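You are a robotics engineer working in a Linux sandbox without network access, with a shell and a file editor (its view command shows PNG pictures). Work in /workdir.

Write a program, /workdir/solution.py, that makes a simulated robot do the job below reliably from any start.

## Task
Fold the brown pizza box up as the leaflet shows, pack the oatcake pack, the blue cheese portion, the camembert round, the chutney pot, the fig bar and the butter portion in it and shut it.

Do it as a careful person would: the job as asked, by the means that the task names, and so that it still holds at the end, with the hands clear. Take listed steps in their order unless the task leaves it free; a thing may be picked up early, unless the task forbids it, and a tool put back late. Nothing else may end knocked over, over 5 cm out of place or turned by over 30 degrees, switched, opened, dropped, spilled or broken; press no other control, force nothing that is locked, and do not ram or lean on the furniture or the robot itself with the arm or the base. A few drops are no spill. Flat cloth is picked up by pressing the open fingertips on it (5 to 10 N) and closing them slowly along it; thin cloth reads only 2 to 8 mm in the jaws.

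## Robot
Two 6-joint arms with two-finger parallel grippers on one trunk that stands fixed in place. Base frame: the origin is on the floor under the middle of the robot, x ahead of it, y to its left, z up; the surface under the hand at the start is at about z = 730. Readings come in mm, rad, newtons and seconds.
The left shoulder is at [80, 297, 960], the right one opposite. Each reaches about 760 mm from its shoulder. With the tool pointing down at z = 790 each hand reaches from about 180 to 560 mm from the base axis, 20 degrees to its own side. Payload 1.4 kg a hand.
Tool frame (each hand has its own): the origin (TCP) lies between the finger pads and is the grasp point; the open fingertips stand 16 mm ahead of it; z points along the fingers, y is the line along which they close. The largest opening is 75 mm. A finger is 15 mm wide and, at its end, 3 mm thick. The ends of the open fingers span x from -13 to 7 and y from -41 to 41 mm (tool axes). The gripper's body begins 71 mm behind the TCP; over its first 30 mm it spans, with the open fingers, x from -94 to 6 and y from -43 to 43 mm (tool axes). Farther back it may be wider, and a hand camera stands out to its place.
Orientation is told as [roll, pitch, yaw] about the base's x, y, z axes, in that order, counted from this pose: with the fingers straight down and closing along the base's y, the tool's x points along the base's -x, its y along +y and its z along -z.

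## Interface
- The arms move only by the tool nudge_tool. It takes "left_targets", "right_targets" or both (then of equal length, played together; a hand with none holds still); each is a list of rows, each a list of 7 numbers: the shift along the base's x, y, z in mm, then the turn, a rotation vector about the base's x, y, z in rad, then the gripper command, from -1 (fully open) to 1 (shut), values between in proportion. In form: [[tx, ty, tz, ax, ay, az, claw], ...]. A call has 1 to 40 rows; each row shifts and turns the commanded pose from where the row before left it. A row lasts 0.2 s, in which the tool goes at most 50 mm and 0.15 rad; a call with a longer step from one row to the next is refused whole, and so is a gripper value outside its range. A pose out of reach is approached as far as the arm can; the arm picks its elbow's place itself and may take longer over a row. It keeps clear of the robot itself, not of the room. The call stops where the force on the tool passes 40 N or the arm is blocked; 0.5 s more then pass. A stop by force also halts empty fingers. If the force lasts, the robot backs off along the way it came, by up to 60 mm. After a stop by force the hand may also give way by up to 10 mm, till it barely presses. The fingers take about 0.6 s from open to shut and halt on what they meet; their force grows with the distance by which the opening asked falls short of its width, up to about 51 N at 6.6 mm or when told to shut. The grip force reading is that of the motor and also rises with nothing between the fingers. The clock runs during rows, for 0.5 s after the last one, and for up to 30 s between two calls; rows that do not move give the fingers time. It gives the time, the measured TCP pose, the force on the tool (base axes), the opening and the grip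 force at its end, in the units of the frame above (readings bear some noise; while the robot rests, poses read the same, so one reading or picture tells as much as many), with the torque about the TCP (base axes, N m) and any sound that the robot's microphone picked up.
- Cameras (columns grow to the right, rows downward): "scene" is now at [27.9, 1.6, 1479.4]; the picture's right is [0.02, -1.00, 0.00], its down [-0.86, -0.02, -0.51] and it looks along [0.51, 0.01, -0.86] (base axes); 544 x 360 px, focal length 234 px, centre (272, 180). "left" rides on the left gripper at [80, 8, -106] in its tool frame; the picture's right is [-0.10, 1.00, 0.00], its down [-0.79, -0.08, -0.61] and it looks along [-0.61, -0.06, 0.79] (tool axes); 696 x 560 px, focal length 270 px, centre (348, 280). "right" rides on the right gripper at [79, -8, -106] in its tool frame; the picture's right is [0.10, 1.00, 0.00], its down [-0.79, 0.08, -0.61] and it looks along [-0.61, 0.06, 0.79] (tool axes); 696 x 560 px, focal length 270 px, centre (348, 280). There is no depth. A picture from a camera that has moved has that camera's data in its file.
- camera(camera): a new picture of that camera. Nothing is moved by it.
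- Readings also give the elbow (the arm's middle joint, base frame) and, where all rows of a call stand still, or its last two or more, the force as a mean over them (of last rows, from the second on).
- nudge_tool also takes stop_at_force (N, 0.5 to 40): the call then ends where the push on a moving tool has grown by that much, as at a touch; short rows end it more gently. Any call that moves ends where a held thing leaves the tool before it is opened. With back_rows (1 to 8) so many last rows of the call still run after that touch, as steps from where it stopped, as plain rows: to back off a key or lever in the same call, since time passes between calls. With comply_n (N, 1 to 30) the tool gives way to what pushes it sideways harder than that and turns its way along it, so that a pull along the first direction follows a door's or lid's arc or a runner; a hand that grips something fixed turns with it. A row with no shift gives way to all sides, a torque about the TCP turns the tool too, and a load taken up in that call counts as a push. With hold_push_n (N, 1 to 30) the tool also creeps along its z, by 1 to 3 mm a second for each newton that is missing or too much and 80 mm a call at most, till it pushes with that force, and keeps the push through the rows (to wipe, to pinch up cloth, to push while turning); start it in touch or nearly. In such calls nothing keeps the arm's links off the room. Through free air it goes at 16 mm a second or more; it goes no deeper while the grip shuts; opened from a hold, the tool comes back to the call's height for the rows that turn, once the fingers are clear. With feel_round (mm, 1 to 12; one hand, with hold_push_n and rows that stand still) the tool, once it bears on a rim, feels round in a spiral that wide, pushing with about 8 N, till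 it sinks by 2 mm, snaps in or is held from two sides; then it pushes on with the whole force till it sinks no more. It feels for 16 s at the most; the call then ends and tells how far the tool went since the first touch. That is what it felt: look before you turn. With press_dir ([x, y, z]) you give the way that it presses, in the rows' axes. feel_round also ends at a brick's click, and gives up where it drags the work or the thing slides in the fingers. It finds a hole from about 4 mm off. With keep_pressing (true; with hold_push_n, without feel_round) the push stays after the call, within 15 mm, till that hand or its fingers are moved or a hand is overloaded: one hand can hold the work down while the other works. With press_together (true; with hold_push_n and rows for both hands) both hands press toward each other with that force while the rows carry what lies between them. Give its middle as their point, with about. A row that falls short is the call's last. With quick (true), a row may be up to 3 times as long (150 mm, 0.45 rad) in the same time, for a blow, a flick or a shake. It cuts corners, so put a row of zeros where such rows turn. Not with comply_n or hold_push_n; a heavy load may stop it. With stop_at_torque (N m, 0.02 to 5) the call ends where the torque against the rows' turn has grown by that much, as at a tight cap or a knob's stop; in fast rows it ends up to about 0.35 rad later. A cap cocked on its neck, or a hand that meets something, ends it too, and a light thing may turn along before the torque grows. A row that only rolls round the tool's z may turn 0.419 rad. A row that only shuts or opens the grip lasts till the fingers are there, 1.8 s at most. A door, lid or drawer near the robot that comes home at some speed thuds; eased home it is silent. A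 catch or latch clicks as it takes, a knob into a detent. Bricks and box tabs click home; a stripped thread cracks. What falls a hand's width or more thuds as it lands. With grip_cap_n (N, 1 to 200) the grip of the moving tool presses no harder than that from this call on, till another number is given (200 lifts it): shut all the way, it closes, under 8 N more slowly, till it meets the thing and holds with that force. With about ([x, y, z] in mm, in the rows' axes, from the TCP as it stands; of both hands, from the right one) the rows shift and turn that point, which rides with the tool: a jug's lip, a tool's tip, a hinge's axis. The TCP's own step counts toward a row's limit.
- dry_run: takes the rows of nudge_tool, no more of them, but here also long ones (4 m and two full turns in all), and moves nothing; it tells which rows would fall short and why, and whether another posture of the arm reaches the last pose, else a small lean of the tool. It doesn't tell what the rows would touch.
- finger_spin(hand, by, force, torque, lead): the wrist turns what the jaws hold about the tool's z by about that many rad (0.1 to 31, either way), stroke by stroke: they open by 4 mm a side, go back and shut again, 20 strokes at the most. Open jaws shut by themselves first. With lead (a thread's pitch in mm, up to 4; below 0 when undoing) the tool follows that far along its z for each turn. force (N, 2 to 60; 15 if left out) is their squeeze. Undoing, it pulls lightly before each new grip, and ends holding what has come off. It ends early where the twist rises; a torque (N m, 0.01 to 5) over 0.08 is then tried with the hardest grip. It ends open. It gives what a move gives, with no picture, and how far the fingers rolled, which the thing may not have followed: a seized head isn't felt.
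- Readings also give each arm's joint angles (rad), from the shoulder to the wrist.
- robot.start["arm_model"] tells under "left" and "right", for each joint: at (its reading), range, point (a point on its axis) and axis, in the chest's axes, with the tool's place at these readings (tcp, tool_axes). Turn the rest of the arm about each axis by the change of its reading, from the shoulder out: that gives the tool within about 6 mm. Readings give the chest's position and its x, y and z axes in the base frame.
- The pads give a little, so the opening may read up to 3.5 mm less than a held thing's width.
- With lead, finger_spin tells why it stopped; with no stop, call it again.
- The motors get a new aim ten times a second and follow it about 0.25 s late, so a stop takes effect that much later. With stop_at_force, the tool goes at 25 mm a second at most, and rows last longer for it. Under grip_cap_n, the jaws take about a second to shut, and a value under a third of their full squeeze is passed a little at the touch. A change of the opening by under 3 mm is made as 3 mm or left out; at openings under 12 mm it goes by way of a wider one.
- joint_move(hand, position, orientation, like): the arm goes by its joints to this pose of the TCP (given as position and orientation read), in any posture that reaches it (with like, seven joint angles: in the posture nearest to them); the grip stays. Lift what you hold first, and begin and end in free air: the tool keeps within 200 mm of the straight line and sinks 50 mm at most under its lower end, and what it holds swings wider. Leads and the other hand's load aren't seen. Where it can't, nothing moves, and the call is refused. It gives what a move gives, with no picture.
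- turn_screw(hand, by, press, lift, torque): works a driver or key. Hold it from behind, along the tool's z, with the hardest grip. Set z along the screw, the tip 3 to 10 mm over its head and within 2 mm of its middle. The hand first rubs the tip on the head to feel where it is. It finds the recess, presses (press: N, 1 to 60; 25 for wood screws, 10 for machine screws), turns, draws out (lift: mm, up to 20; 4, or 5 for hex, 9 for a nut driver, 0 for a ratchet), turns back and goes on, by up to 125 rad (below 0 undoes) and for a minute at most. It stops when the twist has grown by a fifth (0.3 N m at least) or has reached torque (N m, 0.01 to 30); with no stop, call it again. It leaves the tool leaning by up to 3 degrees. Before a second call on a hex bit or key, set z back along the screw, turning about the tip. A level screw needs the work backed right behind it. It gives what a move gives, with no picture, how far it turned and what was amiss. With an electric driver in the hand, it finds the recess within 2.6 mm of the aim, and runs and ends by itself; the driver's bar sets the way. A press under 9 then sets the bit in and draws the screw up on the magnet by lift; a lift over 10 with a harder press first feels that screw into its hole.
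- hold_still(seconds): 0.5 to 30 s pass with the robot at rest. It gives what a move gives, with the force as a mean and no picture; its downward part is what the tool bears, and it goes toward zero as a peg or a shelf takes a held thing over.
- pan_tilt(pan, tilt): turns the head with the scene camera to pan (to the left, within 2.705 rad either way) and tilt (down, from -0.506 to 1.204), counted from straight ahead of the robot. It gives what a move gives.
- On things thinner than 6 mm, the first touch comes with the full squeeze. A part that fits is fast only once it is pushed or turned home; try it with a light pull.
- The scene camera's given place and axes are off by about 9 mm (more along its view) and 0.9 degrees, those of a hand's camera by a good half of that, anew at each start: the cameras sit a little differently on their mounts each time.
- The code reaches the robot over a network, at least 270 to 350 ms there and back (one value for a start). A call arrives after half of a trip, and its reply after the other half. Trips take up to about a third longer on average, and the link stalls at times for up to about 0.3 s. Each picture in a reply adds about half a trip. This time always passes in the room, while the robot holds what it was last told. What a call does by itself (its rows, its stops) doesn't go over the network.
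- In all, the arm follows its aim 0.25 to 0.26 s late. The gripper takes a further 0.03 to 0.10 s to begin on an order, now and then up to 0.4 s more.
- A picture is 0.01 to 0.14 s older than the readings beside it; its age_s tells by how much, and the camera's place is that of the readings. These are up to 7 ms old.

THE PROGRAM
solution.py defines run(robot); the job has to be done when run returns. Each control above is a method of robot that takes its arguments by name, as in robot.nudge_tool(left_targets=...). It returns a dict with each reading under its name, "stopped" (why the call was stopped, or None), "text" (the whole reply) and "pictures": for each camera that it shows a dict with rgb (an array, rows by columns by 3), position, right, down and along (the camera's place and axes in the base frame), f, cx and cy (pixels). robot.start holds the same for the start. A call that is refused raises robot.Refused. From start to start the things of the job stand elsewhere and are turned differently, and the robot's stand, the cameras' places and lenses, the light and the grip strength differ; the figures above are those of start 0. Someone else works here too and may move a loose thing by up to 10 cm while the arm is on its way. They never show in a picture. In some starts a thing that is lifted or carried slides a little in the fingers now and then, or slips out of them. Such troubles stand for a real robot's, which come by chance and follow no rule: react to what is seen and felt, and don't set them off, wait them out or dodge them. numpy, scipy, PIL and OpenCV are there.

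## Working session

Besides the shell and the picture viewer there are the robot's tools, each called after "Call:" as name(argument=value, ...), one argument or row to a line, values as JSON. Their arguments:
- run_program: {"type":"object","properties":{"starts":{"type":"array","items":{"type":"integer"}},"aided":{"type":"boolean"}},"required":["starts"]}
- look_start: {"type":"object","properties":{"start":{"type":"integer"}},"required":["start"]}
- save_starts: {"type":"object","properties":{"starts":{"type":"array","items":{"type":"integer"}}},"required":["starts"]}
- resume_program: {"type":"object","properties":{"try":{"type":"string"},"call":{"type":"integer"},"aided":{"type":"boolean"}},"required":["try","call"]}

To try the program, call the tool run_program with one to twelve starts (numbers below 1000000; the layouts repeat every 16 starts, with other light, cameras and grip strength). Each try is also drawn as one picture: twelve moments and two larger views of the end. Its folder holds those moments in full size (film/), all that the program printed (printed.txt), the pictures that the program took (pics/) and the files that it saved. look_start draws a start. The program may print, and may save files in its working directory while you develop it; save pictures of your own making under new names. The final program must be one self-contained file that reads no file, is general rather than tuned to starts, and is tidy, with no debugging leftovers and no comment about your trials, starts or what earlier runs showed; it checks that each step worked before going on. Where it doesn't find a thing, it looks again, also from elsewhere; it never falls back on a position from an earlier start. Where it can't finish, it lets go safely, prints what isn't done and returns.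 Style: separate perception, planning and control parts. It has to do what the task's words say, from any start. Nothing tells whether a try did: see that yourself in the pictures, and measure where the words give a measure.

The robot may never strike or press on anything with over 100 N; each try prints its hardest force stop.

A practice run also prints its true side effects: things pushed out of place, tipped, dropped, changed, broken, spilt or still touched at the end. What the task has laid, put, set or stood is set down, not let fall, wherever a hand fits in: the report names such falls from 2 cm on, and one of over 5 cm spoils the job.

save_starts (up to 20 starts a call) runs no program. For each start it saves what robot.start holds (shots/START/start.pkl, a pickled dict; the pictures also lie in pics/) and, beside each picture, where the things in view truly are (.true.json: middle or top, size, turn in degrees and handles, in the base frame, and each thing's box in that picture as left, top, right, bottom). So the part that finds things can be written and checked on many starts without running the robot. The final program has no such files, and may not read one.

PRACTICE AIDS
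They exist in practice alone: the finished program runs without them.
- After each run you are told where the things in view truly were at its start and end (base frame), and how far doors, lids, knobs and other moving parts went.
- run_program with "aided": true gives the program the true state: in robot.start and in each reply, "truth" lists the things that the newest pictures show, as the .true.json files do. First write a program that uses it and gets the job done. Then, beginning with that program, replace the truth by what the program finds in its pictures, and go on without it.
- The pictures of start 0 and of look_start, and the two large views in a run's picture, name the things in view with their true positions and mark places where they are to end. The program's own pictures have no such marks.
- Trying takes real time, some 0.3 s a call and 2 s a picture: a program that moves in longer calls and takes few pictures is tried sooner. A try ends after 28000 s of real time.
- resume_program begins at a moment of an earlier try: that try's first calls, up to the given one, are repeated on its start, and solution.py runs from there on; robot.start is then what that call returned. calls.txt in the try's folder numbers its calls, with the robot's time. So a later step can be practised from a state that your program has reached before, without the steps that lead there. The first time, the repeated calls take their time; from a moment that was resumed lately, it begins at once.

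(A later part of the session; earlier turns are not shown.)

```bash
cd /workdir; ls; wc -l src/*.py
```

```text
an21.py
an25.py
cal.py
cal2.py
cal3.pkl
ctl.py
ctl2.py
dev.py
e1.py
e10.py
e11.py
e12.py
e13.py
e14.py
e15.py
e16.py
e17.py
e18.py
e19.py
e2.py
e20.py
e21.py
e22.py
e23.py
e24.py
e25.py
e26.py
e27.py
e28.py
e29.py
e3.py
e30.py
e31.py
e32.py
e33.py
e4.py
e5.py
e6.py
e7.py
e8.py
e9.py
fake.py
fake2.py
fitc.py
fk.sh
free.pkl
g1.py
g2.py
g3.py
g4.py
g5.py
kin.py
lay.py
lg.sh
mk.sh
mont.py
pics
prim.py
prim_037.py
prim_041.py
prim_050.py
prim_old.py
reach.py
rect.py
rp.py
runs
shots
show.py
sm.sh
solution.py
src
start0
t1.py
t2.py
t3.py
t4.py
t5.py
t6.py
t7.py
t8.py
t9.py
top.py
v
x1.py
  219 src/a_geom.py
  355 src/b_see.py
  102 src/c_food.py
  278 src/d_ctl.py
  735 src/e_plan.py
  186 src/f_pack.py
 1875 total
```

```bash
cd /workdir; cat src/e_plan.py
```

```text
# ====================================================================================== planning

class Frame:
    """The box's axes at a place (x, y, yaw)."""

    def __init__(self, place):
        self.place, self.R = np.array(place, float), turn(UP, place[2])
        self.origin, self.X, self.Y = np.array([place[0], place[1], TABLE]), self.R[:, 0], self.R[:, 1]

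    def at(self, x, y, z):
        return self.origin + self.R @ (x, y, z)

    def local(self, points):
        return (points - self.origin) @ self.R

    def front_tool(self, roll, lean):
        """Jaws across the front wall; the fingers point to the front by `roll`, away from the robot by `lean`."""
        along = (self.Y * sin(roll) - UP * cos(roll)) * cos(lean) + self.X * sin(lean)
        return tool_axes(along, self.Y * cos(roll) + UP * sin(roll))

    def on_lid(self, back, lid, x, along, height):
        """A point of the lid for these angles of back wall and lid, `height` off its inner face."""
        wall, top, normal = (np.array([0, -cos(a), sin(a)]) for a in (back, back + lid, back + lid + 90))
        return self.at(*(np.array([x, -99.2, CARD / 2]) + 49 * wall + along * top + height * normal))


class Crease:
    """The spot where a crease of the lying blank is worked, and the finger that stands inside it."""

    SPOTS = {'near side': (-94, 0, -1), 'far side': (94, 0, 1), 'inner': (-16, 151.5, -1), 'flap': (-25, -336.5, 1),
             'near wing': (-89.6, -257, -1), 'far wing': (89.6, -257, 1)}

    def __init__(self, name, place):
        frame, (x, y, self.finger) = Frame(place), self.SPOTS[name]
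        self.name, self.length = name, PANELS[name].length
        self.point, self.out = frame.at(x, y, CARD), frame.R @ PANELS[name].out
        self.axis = cross(self.out, UP)

    def tool(self, roll, lean=0):
        """Jaws across the crease, rolled the way that the panel folds."""
        return tool_axes(self.out * sin(roll) - UP * cos(roll), -self.finger * self.out) @ turn(EY, -lean)

    def astride(self, roll, height, aside=0):
        """Tool pose with the fingertips `height` up a panel that stands at 90 + roll degrees."""
        R = self.tool(roll)
        return self.point - UP * CARD / 2 - height * R[:, 2] - aside * self.finger * R[:, 1], R

    def place_for(self, x, yaw):
        """The box's place that has this spot at x, and at its present y."""
        return np.r_[(x, self.point[1]) - (turn(UP, yaw) @ [*self.SPOTS[self.name][:2], 0])[:2], yaw]


class Site:
    """Places for the box that suit the arms' reach and keep clear of the table's edge, the tray and the back."""

    def __init__(self, edge, back, tray):
        self.edge = edge
        self.near_crease = max(edge - 4, 314)
        far_x, near_x = np.clip(back - 150, edge + 55, 405), max(edge + 100, 400)
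        self.walls = np.array([far_x, min(-220, tray - 232), 0])
        self.front = np.array([near_x, min(-130, tray - 232), 0])
        lid_y = min(-90, tray - 135)
        self.rolled = np.array([near_x, max(self.front[1], min(lid_y, -130)), 0])
        self.near_wing = np.array([self.near_crease + 98, lid_y, 0])
        self.far_wing = np.array([far_x, lid_y, 0])
        self.packing = np.array([max(edge + 95, 405), lid_y, 0])


def first(options, test):
    for option in options:
        if test(option):
            return option
    raise Interrupted('out of reach')


class Bench:
    """What all steps share: looking, going about, moving the box and trying again."""

    PARK = {'left': (np.array([300, 370, 930.0]), upright(0)), 'right': (np.array([270, -560, 930.0]), upright(-30))}

    def __init__(self, robot):
        self.body = Body(robot)
        self.left, self.right = self.body.hands
        self.belief = Belief({hand.name: hand.nominal for hand in self.body.hands})
        self.foods, self.site, self.doubts, self.located = foods(), None, {}, False
        self.calibrate()

    @property
    def frame(self):
        return Frame(self.belief.place)

    def calibrate(self):
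        for hand in self.body.hands:
            hand.calibrate(*self.belief.true_arm(hand.name))

    def persist(self, step, tries):
        """Repeat a step till it reports that it is done; after a mishap, free the hands first."""
        mishap = False
        for _ in range(tries):
            try:
                if mishap:
                    self.free_hands()
                mishap = False
                if step():
                    return True
            except Interrupted:
                mishap = True
        return False

    def free_hands(self):
        for hand in self.body.hands:
            hand.cancel()
        for hand in self.body.hands:
            if hand.aim.squeeze or hand.tip()[0][2] < TABLE + 150:
                self.body.withdraw(hand)
        self.belief.loosen(10, 3)
        self.park(self.left)

    def travel(self, hand, point, R, width=None, finger=0):
        if hand.adrift and not hand.rows and hand.tip()[0][2] > TABLE + HOVER - 20:
            self.body.regain(hand)
        turns, shifts = panel_poses(self.belief.place, self.belief.angles)
        box = np.einsum('nij,nj->ni', turns[EDGE_PANEL], EDGE_POINT) + shifts[EDGE_PANEL]
        box = box[(box[:, 2] > TABLE + 30) & self.located]
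        hand.travel(point, R, width, finger, np.r_[np.c_[box, np.full(len(box), 2)], self.body.other(hand).spheres()])

    def hover(self, hand, point, heading):
        for veer in (0, -25, 25, -50, 50, -75):
            with suppress(Interrupted):
                return self.travel(hand, point, hand.leaned(point, upright(heading + veer)), 60)
        raise Interrupted('out of reach')

    def park(self, hand):
        if norm(hand.aimed_tip()[0] - self.PARK[hand.name][0]) > 30:
            self.travel(hand, *self.PARK[hand.name])
            self.body.play()

    def stand_clear(self):
        self.free_hands()
        self.park(self.right)
        return True

    def expect(self, name, angle, low=None, high=None):
        """Note what a crease should be at now; with a range, it is sought there at the next inspection."""
        self.belief.set_angle(name, angle, 3)
        self.doubts.pop(name, None)
        if low is not None:
            self.doubts[name] = (low, high)

    def look(self, hand, measure=()):
        """Update the belief from where the hand is, and seek the named creases. Gives the shot, or None."""
        shot = self.body.shoot(hand)
        unknown = {name: self.doubts[name] for name in measure if name in self.doubts}
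        if not self.belief.track(shot, unknown, [name for name in self.doubts if name not in unknown]):
            return None
        self.doubts = {name: span for name, span in self.doubts.items() if name not in unknown}
        self.calibrate()
        return shot

    def inspect(self, hand, spot, heading, measure=()):
        """Look at the box with the fingertips at a spot of its frame; search for it if it isn't there."""
        for _ in range(2):
            point = self.frame.at(*spot)
            self.hover(hand, np.maximum(point, (250, -999, 0)), self.belief.place[2] + heading)
            shot = self.look(hand, measure)
            if shot:
                return shot
            self.search()
        raise Interrupted('box not recognised')

    def confirm(self, hand):
        """Look from where the hand is, before it acts."""
        if not self.look(hand):
            self.free_hands()
            self.search()
            raise Interrupted('box not where expected')

    def search(self):
        """Find the box from high up, wherever it lies on the table."""
        self.park(self.left)
        for x, y, heading in ((380, -270, 0), (370, -170, 10), (340, -380, 15)):
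            self.hover(self.right, np.array([x, y, 985.0]), heading)
            shot = self.body.shoot(self.right)
            if self.belief.find(shot, np.arange(280, 640, 8.0), np.arange(-420, 40, 8.0), np.arange(-45, 40, 3.0), self.doubts):
                self.located = True
                self.calibrate()
                return shot
        raise Interrupted('box not found')

    def seek_foods(self, shot, wanted, spots, least=0.5):
        """Update the places of those foods that show near the spots; gives the others."""
        camera, missing = self.belief.camera(shot)[0], []
        for food in wanted:
            place, quality = food.seek(shot, camera, spots)
            if quality > least:
                food.place = place
            else:
                missing.append(food)
        return missing

    def food_shot(self, hand):
        shot = self.body.shoot(hand)
        shot.mask_robot(*self.belief.camera(shot)[:2])
        return shot

    def scout(self, wanted):
        """Look for foods over the tray's side of the table, from one place after another."""
        for x, y, heading in ((370, 130, -20), (420, 210, -10), (330, 20, -20), (300, 200, 10), (420, 60, -60)):
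            if wanted:
                self.hover(self.left, np.array([x, y, 930.0]), heading)
                wanted = self.seek_foods(self.food_shot(self.left), wanted, spots_around((460, 130), 250))
        return wanted

    def survey(self):
        """Find box, foods and table edge; the views from all sides also calibrate the arms."""
        shots = [self.search(), self.inspect(self.right, (-20, -150, 115), 70)]
        self.hover(self.left, np.array([370, 130, 945.0]), -20)
        shots += [self.inspect(self.right, (-30, -90, 95), -30), self.look(self.left) or self.food_shot(self.left)]
        missing = self.scout(self.seek_foods(shots[-1], self.foods, spots_around((460, 130), 250)))
        places = np.array([food.place[:2] for food in self.foods if food not in missing], 'f4')
        if len(places) < 4:
            return False
        centre, size, angle = cv2.minAreaRect(places)
        tray = cv2.boxPoints((centre, np.add(size, 100), angle))[:, 1].min()
        turns, shifts = panel_poses(self.belief.place, self.belief.angles)
        blank = EDGE_POINT @ turns[0].T + shifts[0]
        edge = table_edge([(shot, self.belief.camera(shot)[0]) for shot in shots])
        self.site = Site(edge, blank[:, 0].max(), max(tray, blank[:, 1].max()))
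        self.park(self.left)
        return True

    def drag(self, shift):
        """Slide the flat blank under a fingertip."""
        hand, start = self.right, self.frame.at(-35, -55, CARD)
        end = start + 1.1 * shift
        facing = upright(hand.bearing(start))
        R, last = hand.leaned(start + 3 * UP, hand.leaned(start + HOVER * UP, facing)), hand.leaned(end, facing)
        self.travel(hand, start + HOVER * UP, R, 12)
        hand.go(start + 6 * UP, speed=90)
        hand.go(start, force=-9 * UP)
        hand.go(start + 4 * unit(shift), force=3.5 * unit(shift) - 9 * UP)
        hand.go(end, last, force=3.5 * unit(shift) - 9 * UP, speed=50)
        hand.rest(1)
        hand.go()
        hand.go(end + HOVER * UP, hand.leaned(end + HOVER * UP, last))
        self.body.play()
        self.belief.place[:2] += shift[:2]
        self.belief.loosen(6 + 0.15 * norm(shift), 3)

    def grip_side(self, name, y, roll, lean=0):
        """Take a standing side wall by its faces."""
        hand, crease = self.right, Crease(name, self.belief.place)
        point = crease.point + y * self.frame.Y + 20 * UP
        self.travel(hand, point + 52 * UP + 3 * crease.out, crease.tool(roll, lean), 50)
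        hand.go(point + 3 * crease.out, speed=80)
        hand.go(point, width=3, squeeze=SHUT)
        hand.rest(4)
        self.body.play(cap=200)
        if not hand.holds(1, 10):
            raise Interrupted('missed the side wall')
        self.expect(name, 89)

    def shift(self, hands, end, start=None):
        """Carry the held box over the table to another place."""
        start = self.frame if start is None else Frame(start)
        way = end - start.place
        count = int(norm(way * [1, 1, 5]) / 20) + 1
        for hand in hands:
            (point, R), force = hand.aimed_tip(hand.aim.finger), hand.aim.force
            for share in np.arange(1, count + 1) / count:
                frame = Frame(start.place + way * share)
                hand.go(frame.at(*start.local(point)), frame.R @ start.R.T @ R, force=force, speed=200)
            hand.rest(1)
        self.belief.place[:] = end
        self.belief.loosen(4, 1 + 0.15 * abs(way[2]))

    def let_go(self, hand, width=40):
        hand.go()
        hand.go(width=width)
        hand.rest(1)
        point, R = hand.aimed_tip(hand.aim.finger)
        point = np.r_[point[:2], max(TABLE + HOVER + 4, point[2] + 20)]
        hand.go(point, hand.leaned(point, R))
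        self.body.play(cap=200)

    def astray(self, place, slack=(18, 30, 7)):
        return (abs(self.belief.place - place) > slack).any()

    def carry(self, place):
        """Move the box by its near side wall."""
        self.grip_side('near side', 20, 1)
        self.shift([self.right], place)
        self.let_go(self.right)
        self.expect('near side', 84)


class Folder:
    """Folds the blank as the leaflet shows."""

    PINCHES = [(17, 6, 0.3), (21, 6, 0.1), (14, 4, 0.3)]    # squeeze, inward pull and share of the push, try by try

    def __init__(self, bench):
        self.bench, self.body, self.belief = bench, bench.body, bench.belief
        self.left, self.right = bench.left, bench.right
        self.overfolds, self.passes = dict.fromkeys(NAMES, 0), dict.fromkeys(NAMES, -1)

    def measure(self, name):
        """The angle of a crease of the lying blank, seen from outside it as far as there is room."""
        x, y, _ = Crease.SPOTS[name]
        outside = 20 if 'far' in name else 70 if 'near' in name else 100
        spot = np.array([x, y, HOVER + 6]) + outside * PANELS[name].out
        self.bench.inspect(self.right, spot, 0 if name in ('inner', 'flap') else 90, [name])
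        return self.belief.angle(name)

    def land(self, crease, inset, roll, push, load, width):
        """Press the inner finger on the card beside a crease, the outer one beyond the panel's edge."""
        hand, point = self.right, crease.point - inset * crease.out
        self.bench.travel(hand, point + (HOVER - 5) * UP, crease.tool(roll), width, crease.finger)
        hand.go(point + 20 * UP, speed=80)
        hand.rest(1)
        self.body.settle(hand, cap=200)
        hand.go(point + 2 * UP, speed=35)
        hand.rest(1)
        hand.go(point, force=-push * UP, load=load * crease.finger)
        self.body.play()
        self.belief.loosen(9, 2.5)

    def leave(self, crease, roll, width):
        hand = self.right
        point = hand.aimed_tip(crease.finger)[0]
        hand.go(point, crease.tool(roll), hand.width, 2, force=-6 * UP)
        hand.go(width=width, force=-6 * UP)
        hand.go(point + 5 * UP)
        hand.go(point + HOVER * UP, crease.tool(0))
        self.body.play(cap=200)

    def lift(self, crease, inset=18, top=24):
        """Pinch a flat panel's edge against the finger that pins the card, and roll it off the table."""
< truncated lines 341-403 >
... height), force=-UP * r / top * 4)
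        self.bench.shift([hand], end)
        self.bench.let_go(hand)
        self.bench.expect(name, 85, 55, 100)

    def work_on(self, name, top, work, end):
        """One pass on a flat panel, by how far it has got; True once it stands."""
        crease, angle = Crease(name, self.belief.place), self.belief.angle(name)
        self.passes[name] += 1
        if angle < 17 and self.passes[name] % 2 == 0:
            self.lift(crease)
        elif angle < 23:
            self.roll_up(crease, max(angle, 8))
        else:
            self.bend_over(crease, angle, top, work, end)

    def stands(self, name):
        return self.measure(name) > 70 and self.overfolds[name] > 0 or self.overfolds[name] > 2

    def near_side(self):
        name, site = 'near side', self.bench.site
        if self.stands(name):
            return True
        crease = Crease(name, self.belief.place)
        miss = site.near_crease + 10 - crease.point[0]
        if self.belief.angle(name) < 50 and not -22 < miss < 12:
            return self.bench.drag(np.array([miss, -8, 0]))
        work = np.array([max(site.edge + 40, 360), site.walls[1], 0])
        self.work_on(name, 56, work, site.walls)

    def far_side(self):
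        if self.stands('far side'):
            return True
        if self.bench.astray(self.bench.site.walls, (22, 45, 12)):
            return self.bench.carry(self.bench.site.walls)
        self.work_on('far side', 58, None, self.bench.site.walls)

    def pin(self, spot, bearings):
        """Press the blank down with a left fingertip, the hand slanting out of the right one's way."""
        hand, point = self.left, self.bench.frame.at(*spot, CARD)
        ways = [turn(UP, bearing) @ self.bench.frame.X for bearing in bearings]
        R = first((tool_axes(out * sin(slant) - UP * cos(slant), -out) for out in ways for slant in range(46, 70, 3)),
                  lambda R: all(hand.reaches(point + p, R, 1, 50) for p in (10 * R[:, 2], HOVER * UP)))
        self.bench.travel(hand, point + HOVER * UP, R, 50, 1)
        hand.go(point + 3 * UP, speed=90)
        hand.rest(1)
        hand.go(point, force=-8 * UP)
        self.body.play(slack=25)

    def turn_ear(self, name):
        """Take an ear from above and turn it in about its crease, far past square."""
        hand, frame = self.right, self.bench.frame
        sx, sy = np.sign(PANELS[name].outline.mean(0)[:2])
        start = self.belief.angle(name)

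        def pose(lean, angle, rise=0):
            axis = UP * cos(lean) + sx * frame.X * sin(lean)
            ear = turn(axis, sx * sy * angle) @ (sy * frame.Y)
            return frame.at(94 * sx, 95.5 * sy, CARD / 2) + 22 * axis + 42 * ear + rise * UP, tool_axes(-axis, cross(sx * ear, axis))

        lean = first(np.arange(4 if sx < 0 else 0, -12, -2),
                     lambda a: all(hand.reaches(*pose(a, *p)) for p in ((start, 50), (45, 0), (85, 50))))
        top = first(range(150, 110, -3), lambda a: hand.reaches(*pose(lean, a)))
        self.bench.travel(hand, *pose(lean, start, 50), 45)
        hand.go(*pose(lean, start), speed=80)
        hand.go(width=3, squeeze=10)
        hand.rest(3)
        self.body.play(cap=18)
        self.bench.expect(name, start, 0, 100)
        self.belief.loosen(3, 1)
        if not hand.holds(1, 10):
            return self.bench.let_go(hand, 45)
        for angle in np.arange(top, start, -7.5)[::-1]:
            hand.go(*pose(lean, angle), moment=-0.15 * sx * sy * pose(lean, 0)[1][:, 2], swing=0.7)
        self.body.wait(12 if sy > 0 else 2)
        for angle in np.arange(top, 84, -7.5)[1:]:
            hand.go(*pose(lean, angle), swing=0.7)
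        hand.rest(1)
        self.body.play()
        held = hand.holds(1, 10)
        self.bench.let_go(hand, 28)
        self.bench.expect(name, *((86, 60, 100) if held else (start, 0, 100)))

    def ears(self, side, spot, bearings):
        """Turn both ears of a side in, with the blank pinned at a spot."""
        bench, names = self.bench, (side + ' front ear', side + ' back ear')
        bench.inspect(self.right, (0, -60, HOVER + 20), 90, names[:1])
        if names[1] in bench.doubts:
            bench.inspect(self.right, (0, -30, HOVER + 20), -80, names)
        open_ears = [name for name in names if self.belief.angle(name) < 66]
        if not open_ears:
            return True
        if bench.astray(bench.site.walls):
            return bench.carry(bench.site.walls)
        bench.hover(self.right, bench.frame.at(0, -70, HOVER + 20), 90)
        self.pin(spot, bearings)
        for name in open_ears:
            bench.confirm(self.right)
            self.turn_ear(name)
        self.left.go()
        self.left.go(self.left.aimed_tip(1)[0] + HOVER * UP)
        bench.park(self.left)

    def near_ears(self):
        return self.ears('near', (70, 185), (-100, -90))

    def far_ears(self):
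        return self.ears('far', (-80, 146), (-56, -64, -72, -80))

    def front_edge(self):
        """Raise the end of the front strip, so that a finger gets under it."""
        angle = self.measure('inner') + self.belief.angle('rim')
        crease = Crease('inner', self.belief.place)
        if angle > 15:
            return True
        self.belief.set_angle('rim', 3, 3)
        self.passes['inner'] += 1
        if angle < 7:
            self.lift(crease, 14, 36)
        else:
            self.roll_up(crease, angle, 52, 7)

    def front_wall(self):
        """While the right hand holds the near side upright, roll the front strip over the ears and seat its tabs."""
        bench, hand, site = self.bench, self.left, self.bench.site
        bench.inspect(self.right, (-30, -20, HOVER + 10), 90)
        bench.grip_side('far side', -10, 6)
        bench.let_go(self.right, 30)
        self.belief.loosen(3, 1)
        bench.inspect(self.right, (-30, -20, HOVER + 10), 90)
        bench.grip_side('near side', -45, 0, 22)
        bench.shift([self.right], site.front)
        self.press_side()
        bench.travel(hand, bench.frame.at(-5, 225, HOVER), bench.frame.front_tool(-40, 8), 0, -1)
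        bench.confirm(self.right)
        bench.confirm(hand)
        self.body.heard = ''
        bench.expect('front', 45, 0, 100)
        self.sweep(8, (217, 40, -40), (211, 6, -40), (187, 6, -40))
        self.sweep(12, (174, 50, -40, 0, -3, 0), (139, 80, -36, 0, -2, -0.5))
        if bench.astray(site.rolled, (99, 25, 99)):
            self.right.go()
            self.body.play()
            bench.shift([self.right, hand], site.rolled)
            self.press_side()
            bench.look(self.right)
        self.sweep(14, (103, 86, -26, 0, -1.6, -2))
        lean = self.sweep(6, (77, 76, -16, 56, -0.7, -4), (64, 58, -8, 56, 0, -6), (67, 37, -2, 54, 1, -6), (78, 26, 0, 34, 3, -4))
        latched = self.seat_tabs(lean)
        bench.let_go(hand, 36 if latched else 75)
        bench.park(hand)
        if latched:
            for name, angle in (('front', 90), ('rim', 86), ('inner', 94), ('near side', 89), ('far side', 89)):
                bench.expect(name, angle)
            self.right.go()
            bench.shift([self.right], site.near_wing)
        bench.let_go(self.right)
        return latched

    def press_side(self):
        self.right.go(force=-13 * UP, moment=0.15 * self.bench.frame.Y)

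    def sweep(self, lean, *marks):
        """Lead the inner left fingertip through marks: y, z, roll, and then width and push along y and z."""
        hand, frame = self.left, self.bench.frame
        lean = first(range(lean, 50, 2), lambda a: all(hand.reaches(frame.at(-5, y, z), frame.front_tool(roll, a - 2), -1, 45)
                                                       for y, z, roll, *_ in marks))
        for y, z, roll, *rest in marks:
            width, along, up = rest or (0, 0, 0)
            hand.go(frame.at(-5, y, z), frame.front_tool(roll, lean), width, finger=-1, force=along * frame.Y + up * UP, speed=60)
            hand.rest(2)
        self.body.play()
        return lean

    def seat_tabs(self, lean):
        """Squeeze the double wall flat at its foot, then ease the grip and stroke it down till both tabs have clicked."""
        hand, frame = self.left, self.bench.frame
        for caps in ((11, 7), (13, 9, 5), (8, 4)):
            hand.go(frame.at(-5, 76, 9), width=40, finger=-1, force=2 * frame.Y - 2 * UP, speed=40)
            hand.go(frame.at(-5, 96, 11), width=8, squeeze=SHUT, finger=0, force=-frame.Y - UP, speed=40)
            hand.rest(6)
            self.body.play(cap=200)
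            for cap in caps:
                hand.rest(2)
                hand.go(frame.at(-5, 96, 6), force=-frame.Y - 16 * UP, speed=40)
                hand.rest(4)
                self.body.play(cap=cap)
                if self.body.heard.count('click') >= 2:
                    return True
            hand.go(force=-2 * UP)
        return 'click' in self.body.heard

    def flap(self):
        site = self.bench.site
        if self.stands('flap'):
            return True
        if self.bench.astray(site.near_wing, (35, 60, 15)):
            return self.bench.carry(site.near_wing)
        self.work_on('flap', 52, None, site.near_wing)

    def near_wing(self):
        name, site = 'near wing', self.bench.site
        if self.stands(name):
            return True
        crease = Crease(name, self.belief.place)
        if not -12 < crease.point[0] - site.near_crease - 10 < 22:
            return self.bench.carry(site.near_wing)
        self.work_on(name, 58, crease.place_for(258, -10 if site.edge > 300 else 0), site.far_wing)

    def far_wing(self):
        site = self.bench.site
        if self.stands('far wing'):
            return True
        if self.bench.astray(site.far_wing, (22, 60, 12)):
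            return self.bench.carry(site.far_wing)
        self.work_on('far wing', 58, None, site.packing)

    def hold_front(self):
        """Clamp the front wall with the left hand and press it on the table."""
        hand, bench = self.left, self.bench
        for arrived in (False, True):
            frame = bench.frame
            point = frame.at(-5, 95, 26)
            lean = first(range(6, 45, 2), lambda a: all(hand.reaches(point + z * UP, frame.front_tool(-2, a - 2)) for z in (0, 55)))
            bench.travel(hand, point + 52 * UP, frame.front_tool(-2, lean), 45)
            if not arrived:
                bench.confirm(hand)
        hand.go(point, speed=80)
        hand.go(width=9, squeeze=SHUT)
        hand.rest(3)
        hand.go(force=-10 * UP)
        self.body.play(cap=200)
        if not hand.holds(5, 16):
            raise Interrupted('missed the front wall')

    def back_wall(self):
        """Swing the lid up by its near wing, which folds the back wall; it then stands half open."""
        bench, hand = self.bench, self.right
        if 'back' in bench.doubts:
            bench.inspect(hand, (-150, -120, 150), 0, ['back'])
            if self.belief.angle('back') > 25:
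                return True
        bench.inspect(hand, (0, -200, HOVER + 10), 90)
        if bench.astray(bench.site.packing, (25, 30, 9)):
            return bench.carry(bench.site.packing)
        self.hold_front()
        frame, start = bench.frame, self.belief.angle('back')

        def pose(angle, rise=0):
            point = frame.on_lid(0.9 * angle, 0.1 * angle, -92, 152, 20) + rise * UP
            tools = (turn(frame.X, roll) @ upright(frame.place[2] + 90) for roll in np.arange(10 - 0.15 * angle, -30, -3))
            return point, first(tools, lambda R: hand.reaches(point, R))

        bench.travel(hand, *pose(start, 55), 40)
        hand.go(*pose(start), speed=70)
        hand.go(width=3, squeeze=20)
        hand.rest(4)
        self.body.play(cap=16)
        if not hand.holds(1, 10):
            raise Interrupted('missed the wing')
        bench.expect('back', 45, 0, 80)
        self.belief.set_angle('lid', 3, 4)
        for angle in np.linspace(start, 100, 16)[1:]:
            hand.go(*pose(angle))
        self.body.wait(4)
        for angle in np.linspace(100, 45, 9)[1:]:
            hand.go(*pose(angle))
        hand.go(width=26)
        hand.rest(2)
        hand.go(hand.aimed_tip()[0] + 60 * (frame.Y * cos(45) + UP * sin(45)))
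        self.body.play(cap=200)
        bench.let_go(self.left)
        self.belief.loosen(5, 1.5)

    def shut(self):
        """Push the lid over from behind; the left hand holds the box, then guides the flap in."""
        bench, hand = self.bench, self.right
        bench.park(hand)
        self.hold_front()
        frame, x = bench.frame, -10
        end = frame.local(frame.on_lid(self.belief.angle('back'), self.belief.angle('lid'), x, 188, 0))

        def behind(y, z, roll):
            point = frame.at(x, y, z)
            return point, frame.front_tool(roll, first(range(20, 70, 4), lambda a: hand.reaches(point, frame.front_tool(roll + 3, a - 3))))

        bench.travel(hand, *behind(min(end[1] - 45, -300), 110, 62), 0)
        bench.expect('back', 55, 0, 95)
        hand.go(*behind(-200, 108, 62))
        hand.go(*behind(-120, 98, 58), force=3 * frame.Y - UP)
        self.left.rest(6)
        self.left.go(force=-10 * UP - 2 * frame.Y, moment=0.3 * frame.X)
        self.body.play()

        def press(angle, along, roll, forward, down):
            hand.go(frame.on_lid(90, angle, x, along, -4), frame.front_tool(roll, 20), force=forward * frame.Y - down * UP, speed=40)
            hand.rest(3)

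        press(20, 48, 52, 4.5, 3)
        press(38, 48, 45, 3, 6)
        self.body.play()
        guide = frame.front_tool(-32, first(range(10, 45, 2), lambda a: self.left.reaches(frame.at(0, 84, 56), frame.front_tool(-32, a - 2))))
        self.left.go()
        self.left.go(width=28)
        self.left.rest(1)
        self.left.go(frame.at(-5, 104, 64), frame.front_tool(-20, 0) @ frame.front_tool(-32, 0).T @ guide)
        self.left.go(frame.at(0, 100, 64), guide, 0)
        self.left.go(frame.at(0, 84, 56), speed=40)
        self.left.rest(2)
        self.body.settle(self.left)
        press(52, 48, 38, 3, 8)
        press(64, 50, 32, 2.5, 9)
        self.body.play()
        bench.expect('back', 88)
        for push in (2, 5, 8):
            press(78, 53, 26, 2 + 0.5 * push, 11)
            self.left.go(force=-push * frame.Y)
            bench.expect('lid', 78, 35, 95)
            bench.look(self.left, ['lid'])
            if self.belief.angle('lid') > 79.5:
                break
        self.left.go(frame.at(0, 104, 66))
        self.left.go(frame.at(0, 170, 100))
        self.body.play()
        press(84, 54, 22, 0, 14)
        press(90, 54, 20, 0, 16)
        self.body.wait(5)
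        hand.go()
        hand.go(hand.aimed_tip()[0] + 80 * UP, frame.front_tool(10, 20), speed=70)
        bench.expect('lid', 90, 20, 95)
        self.belief.loosen(5, 1.5)
        bench.inspect(self.left, (-30, 150, 90), -70, ['lid'])
        return self.belief.angle('lid') > 85
```

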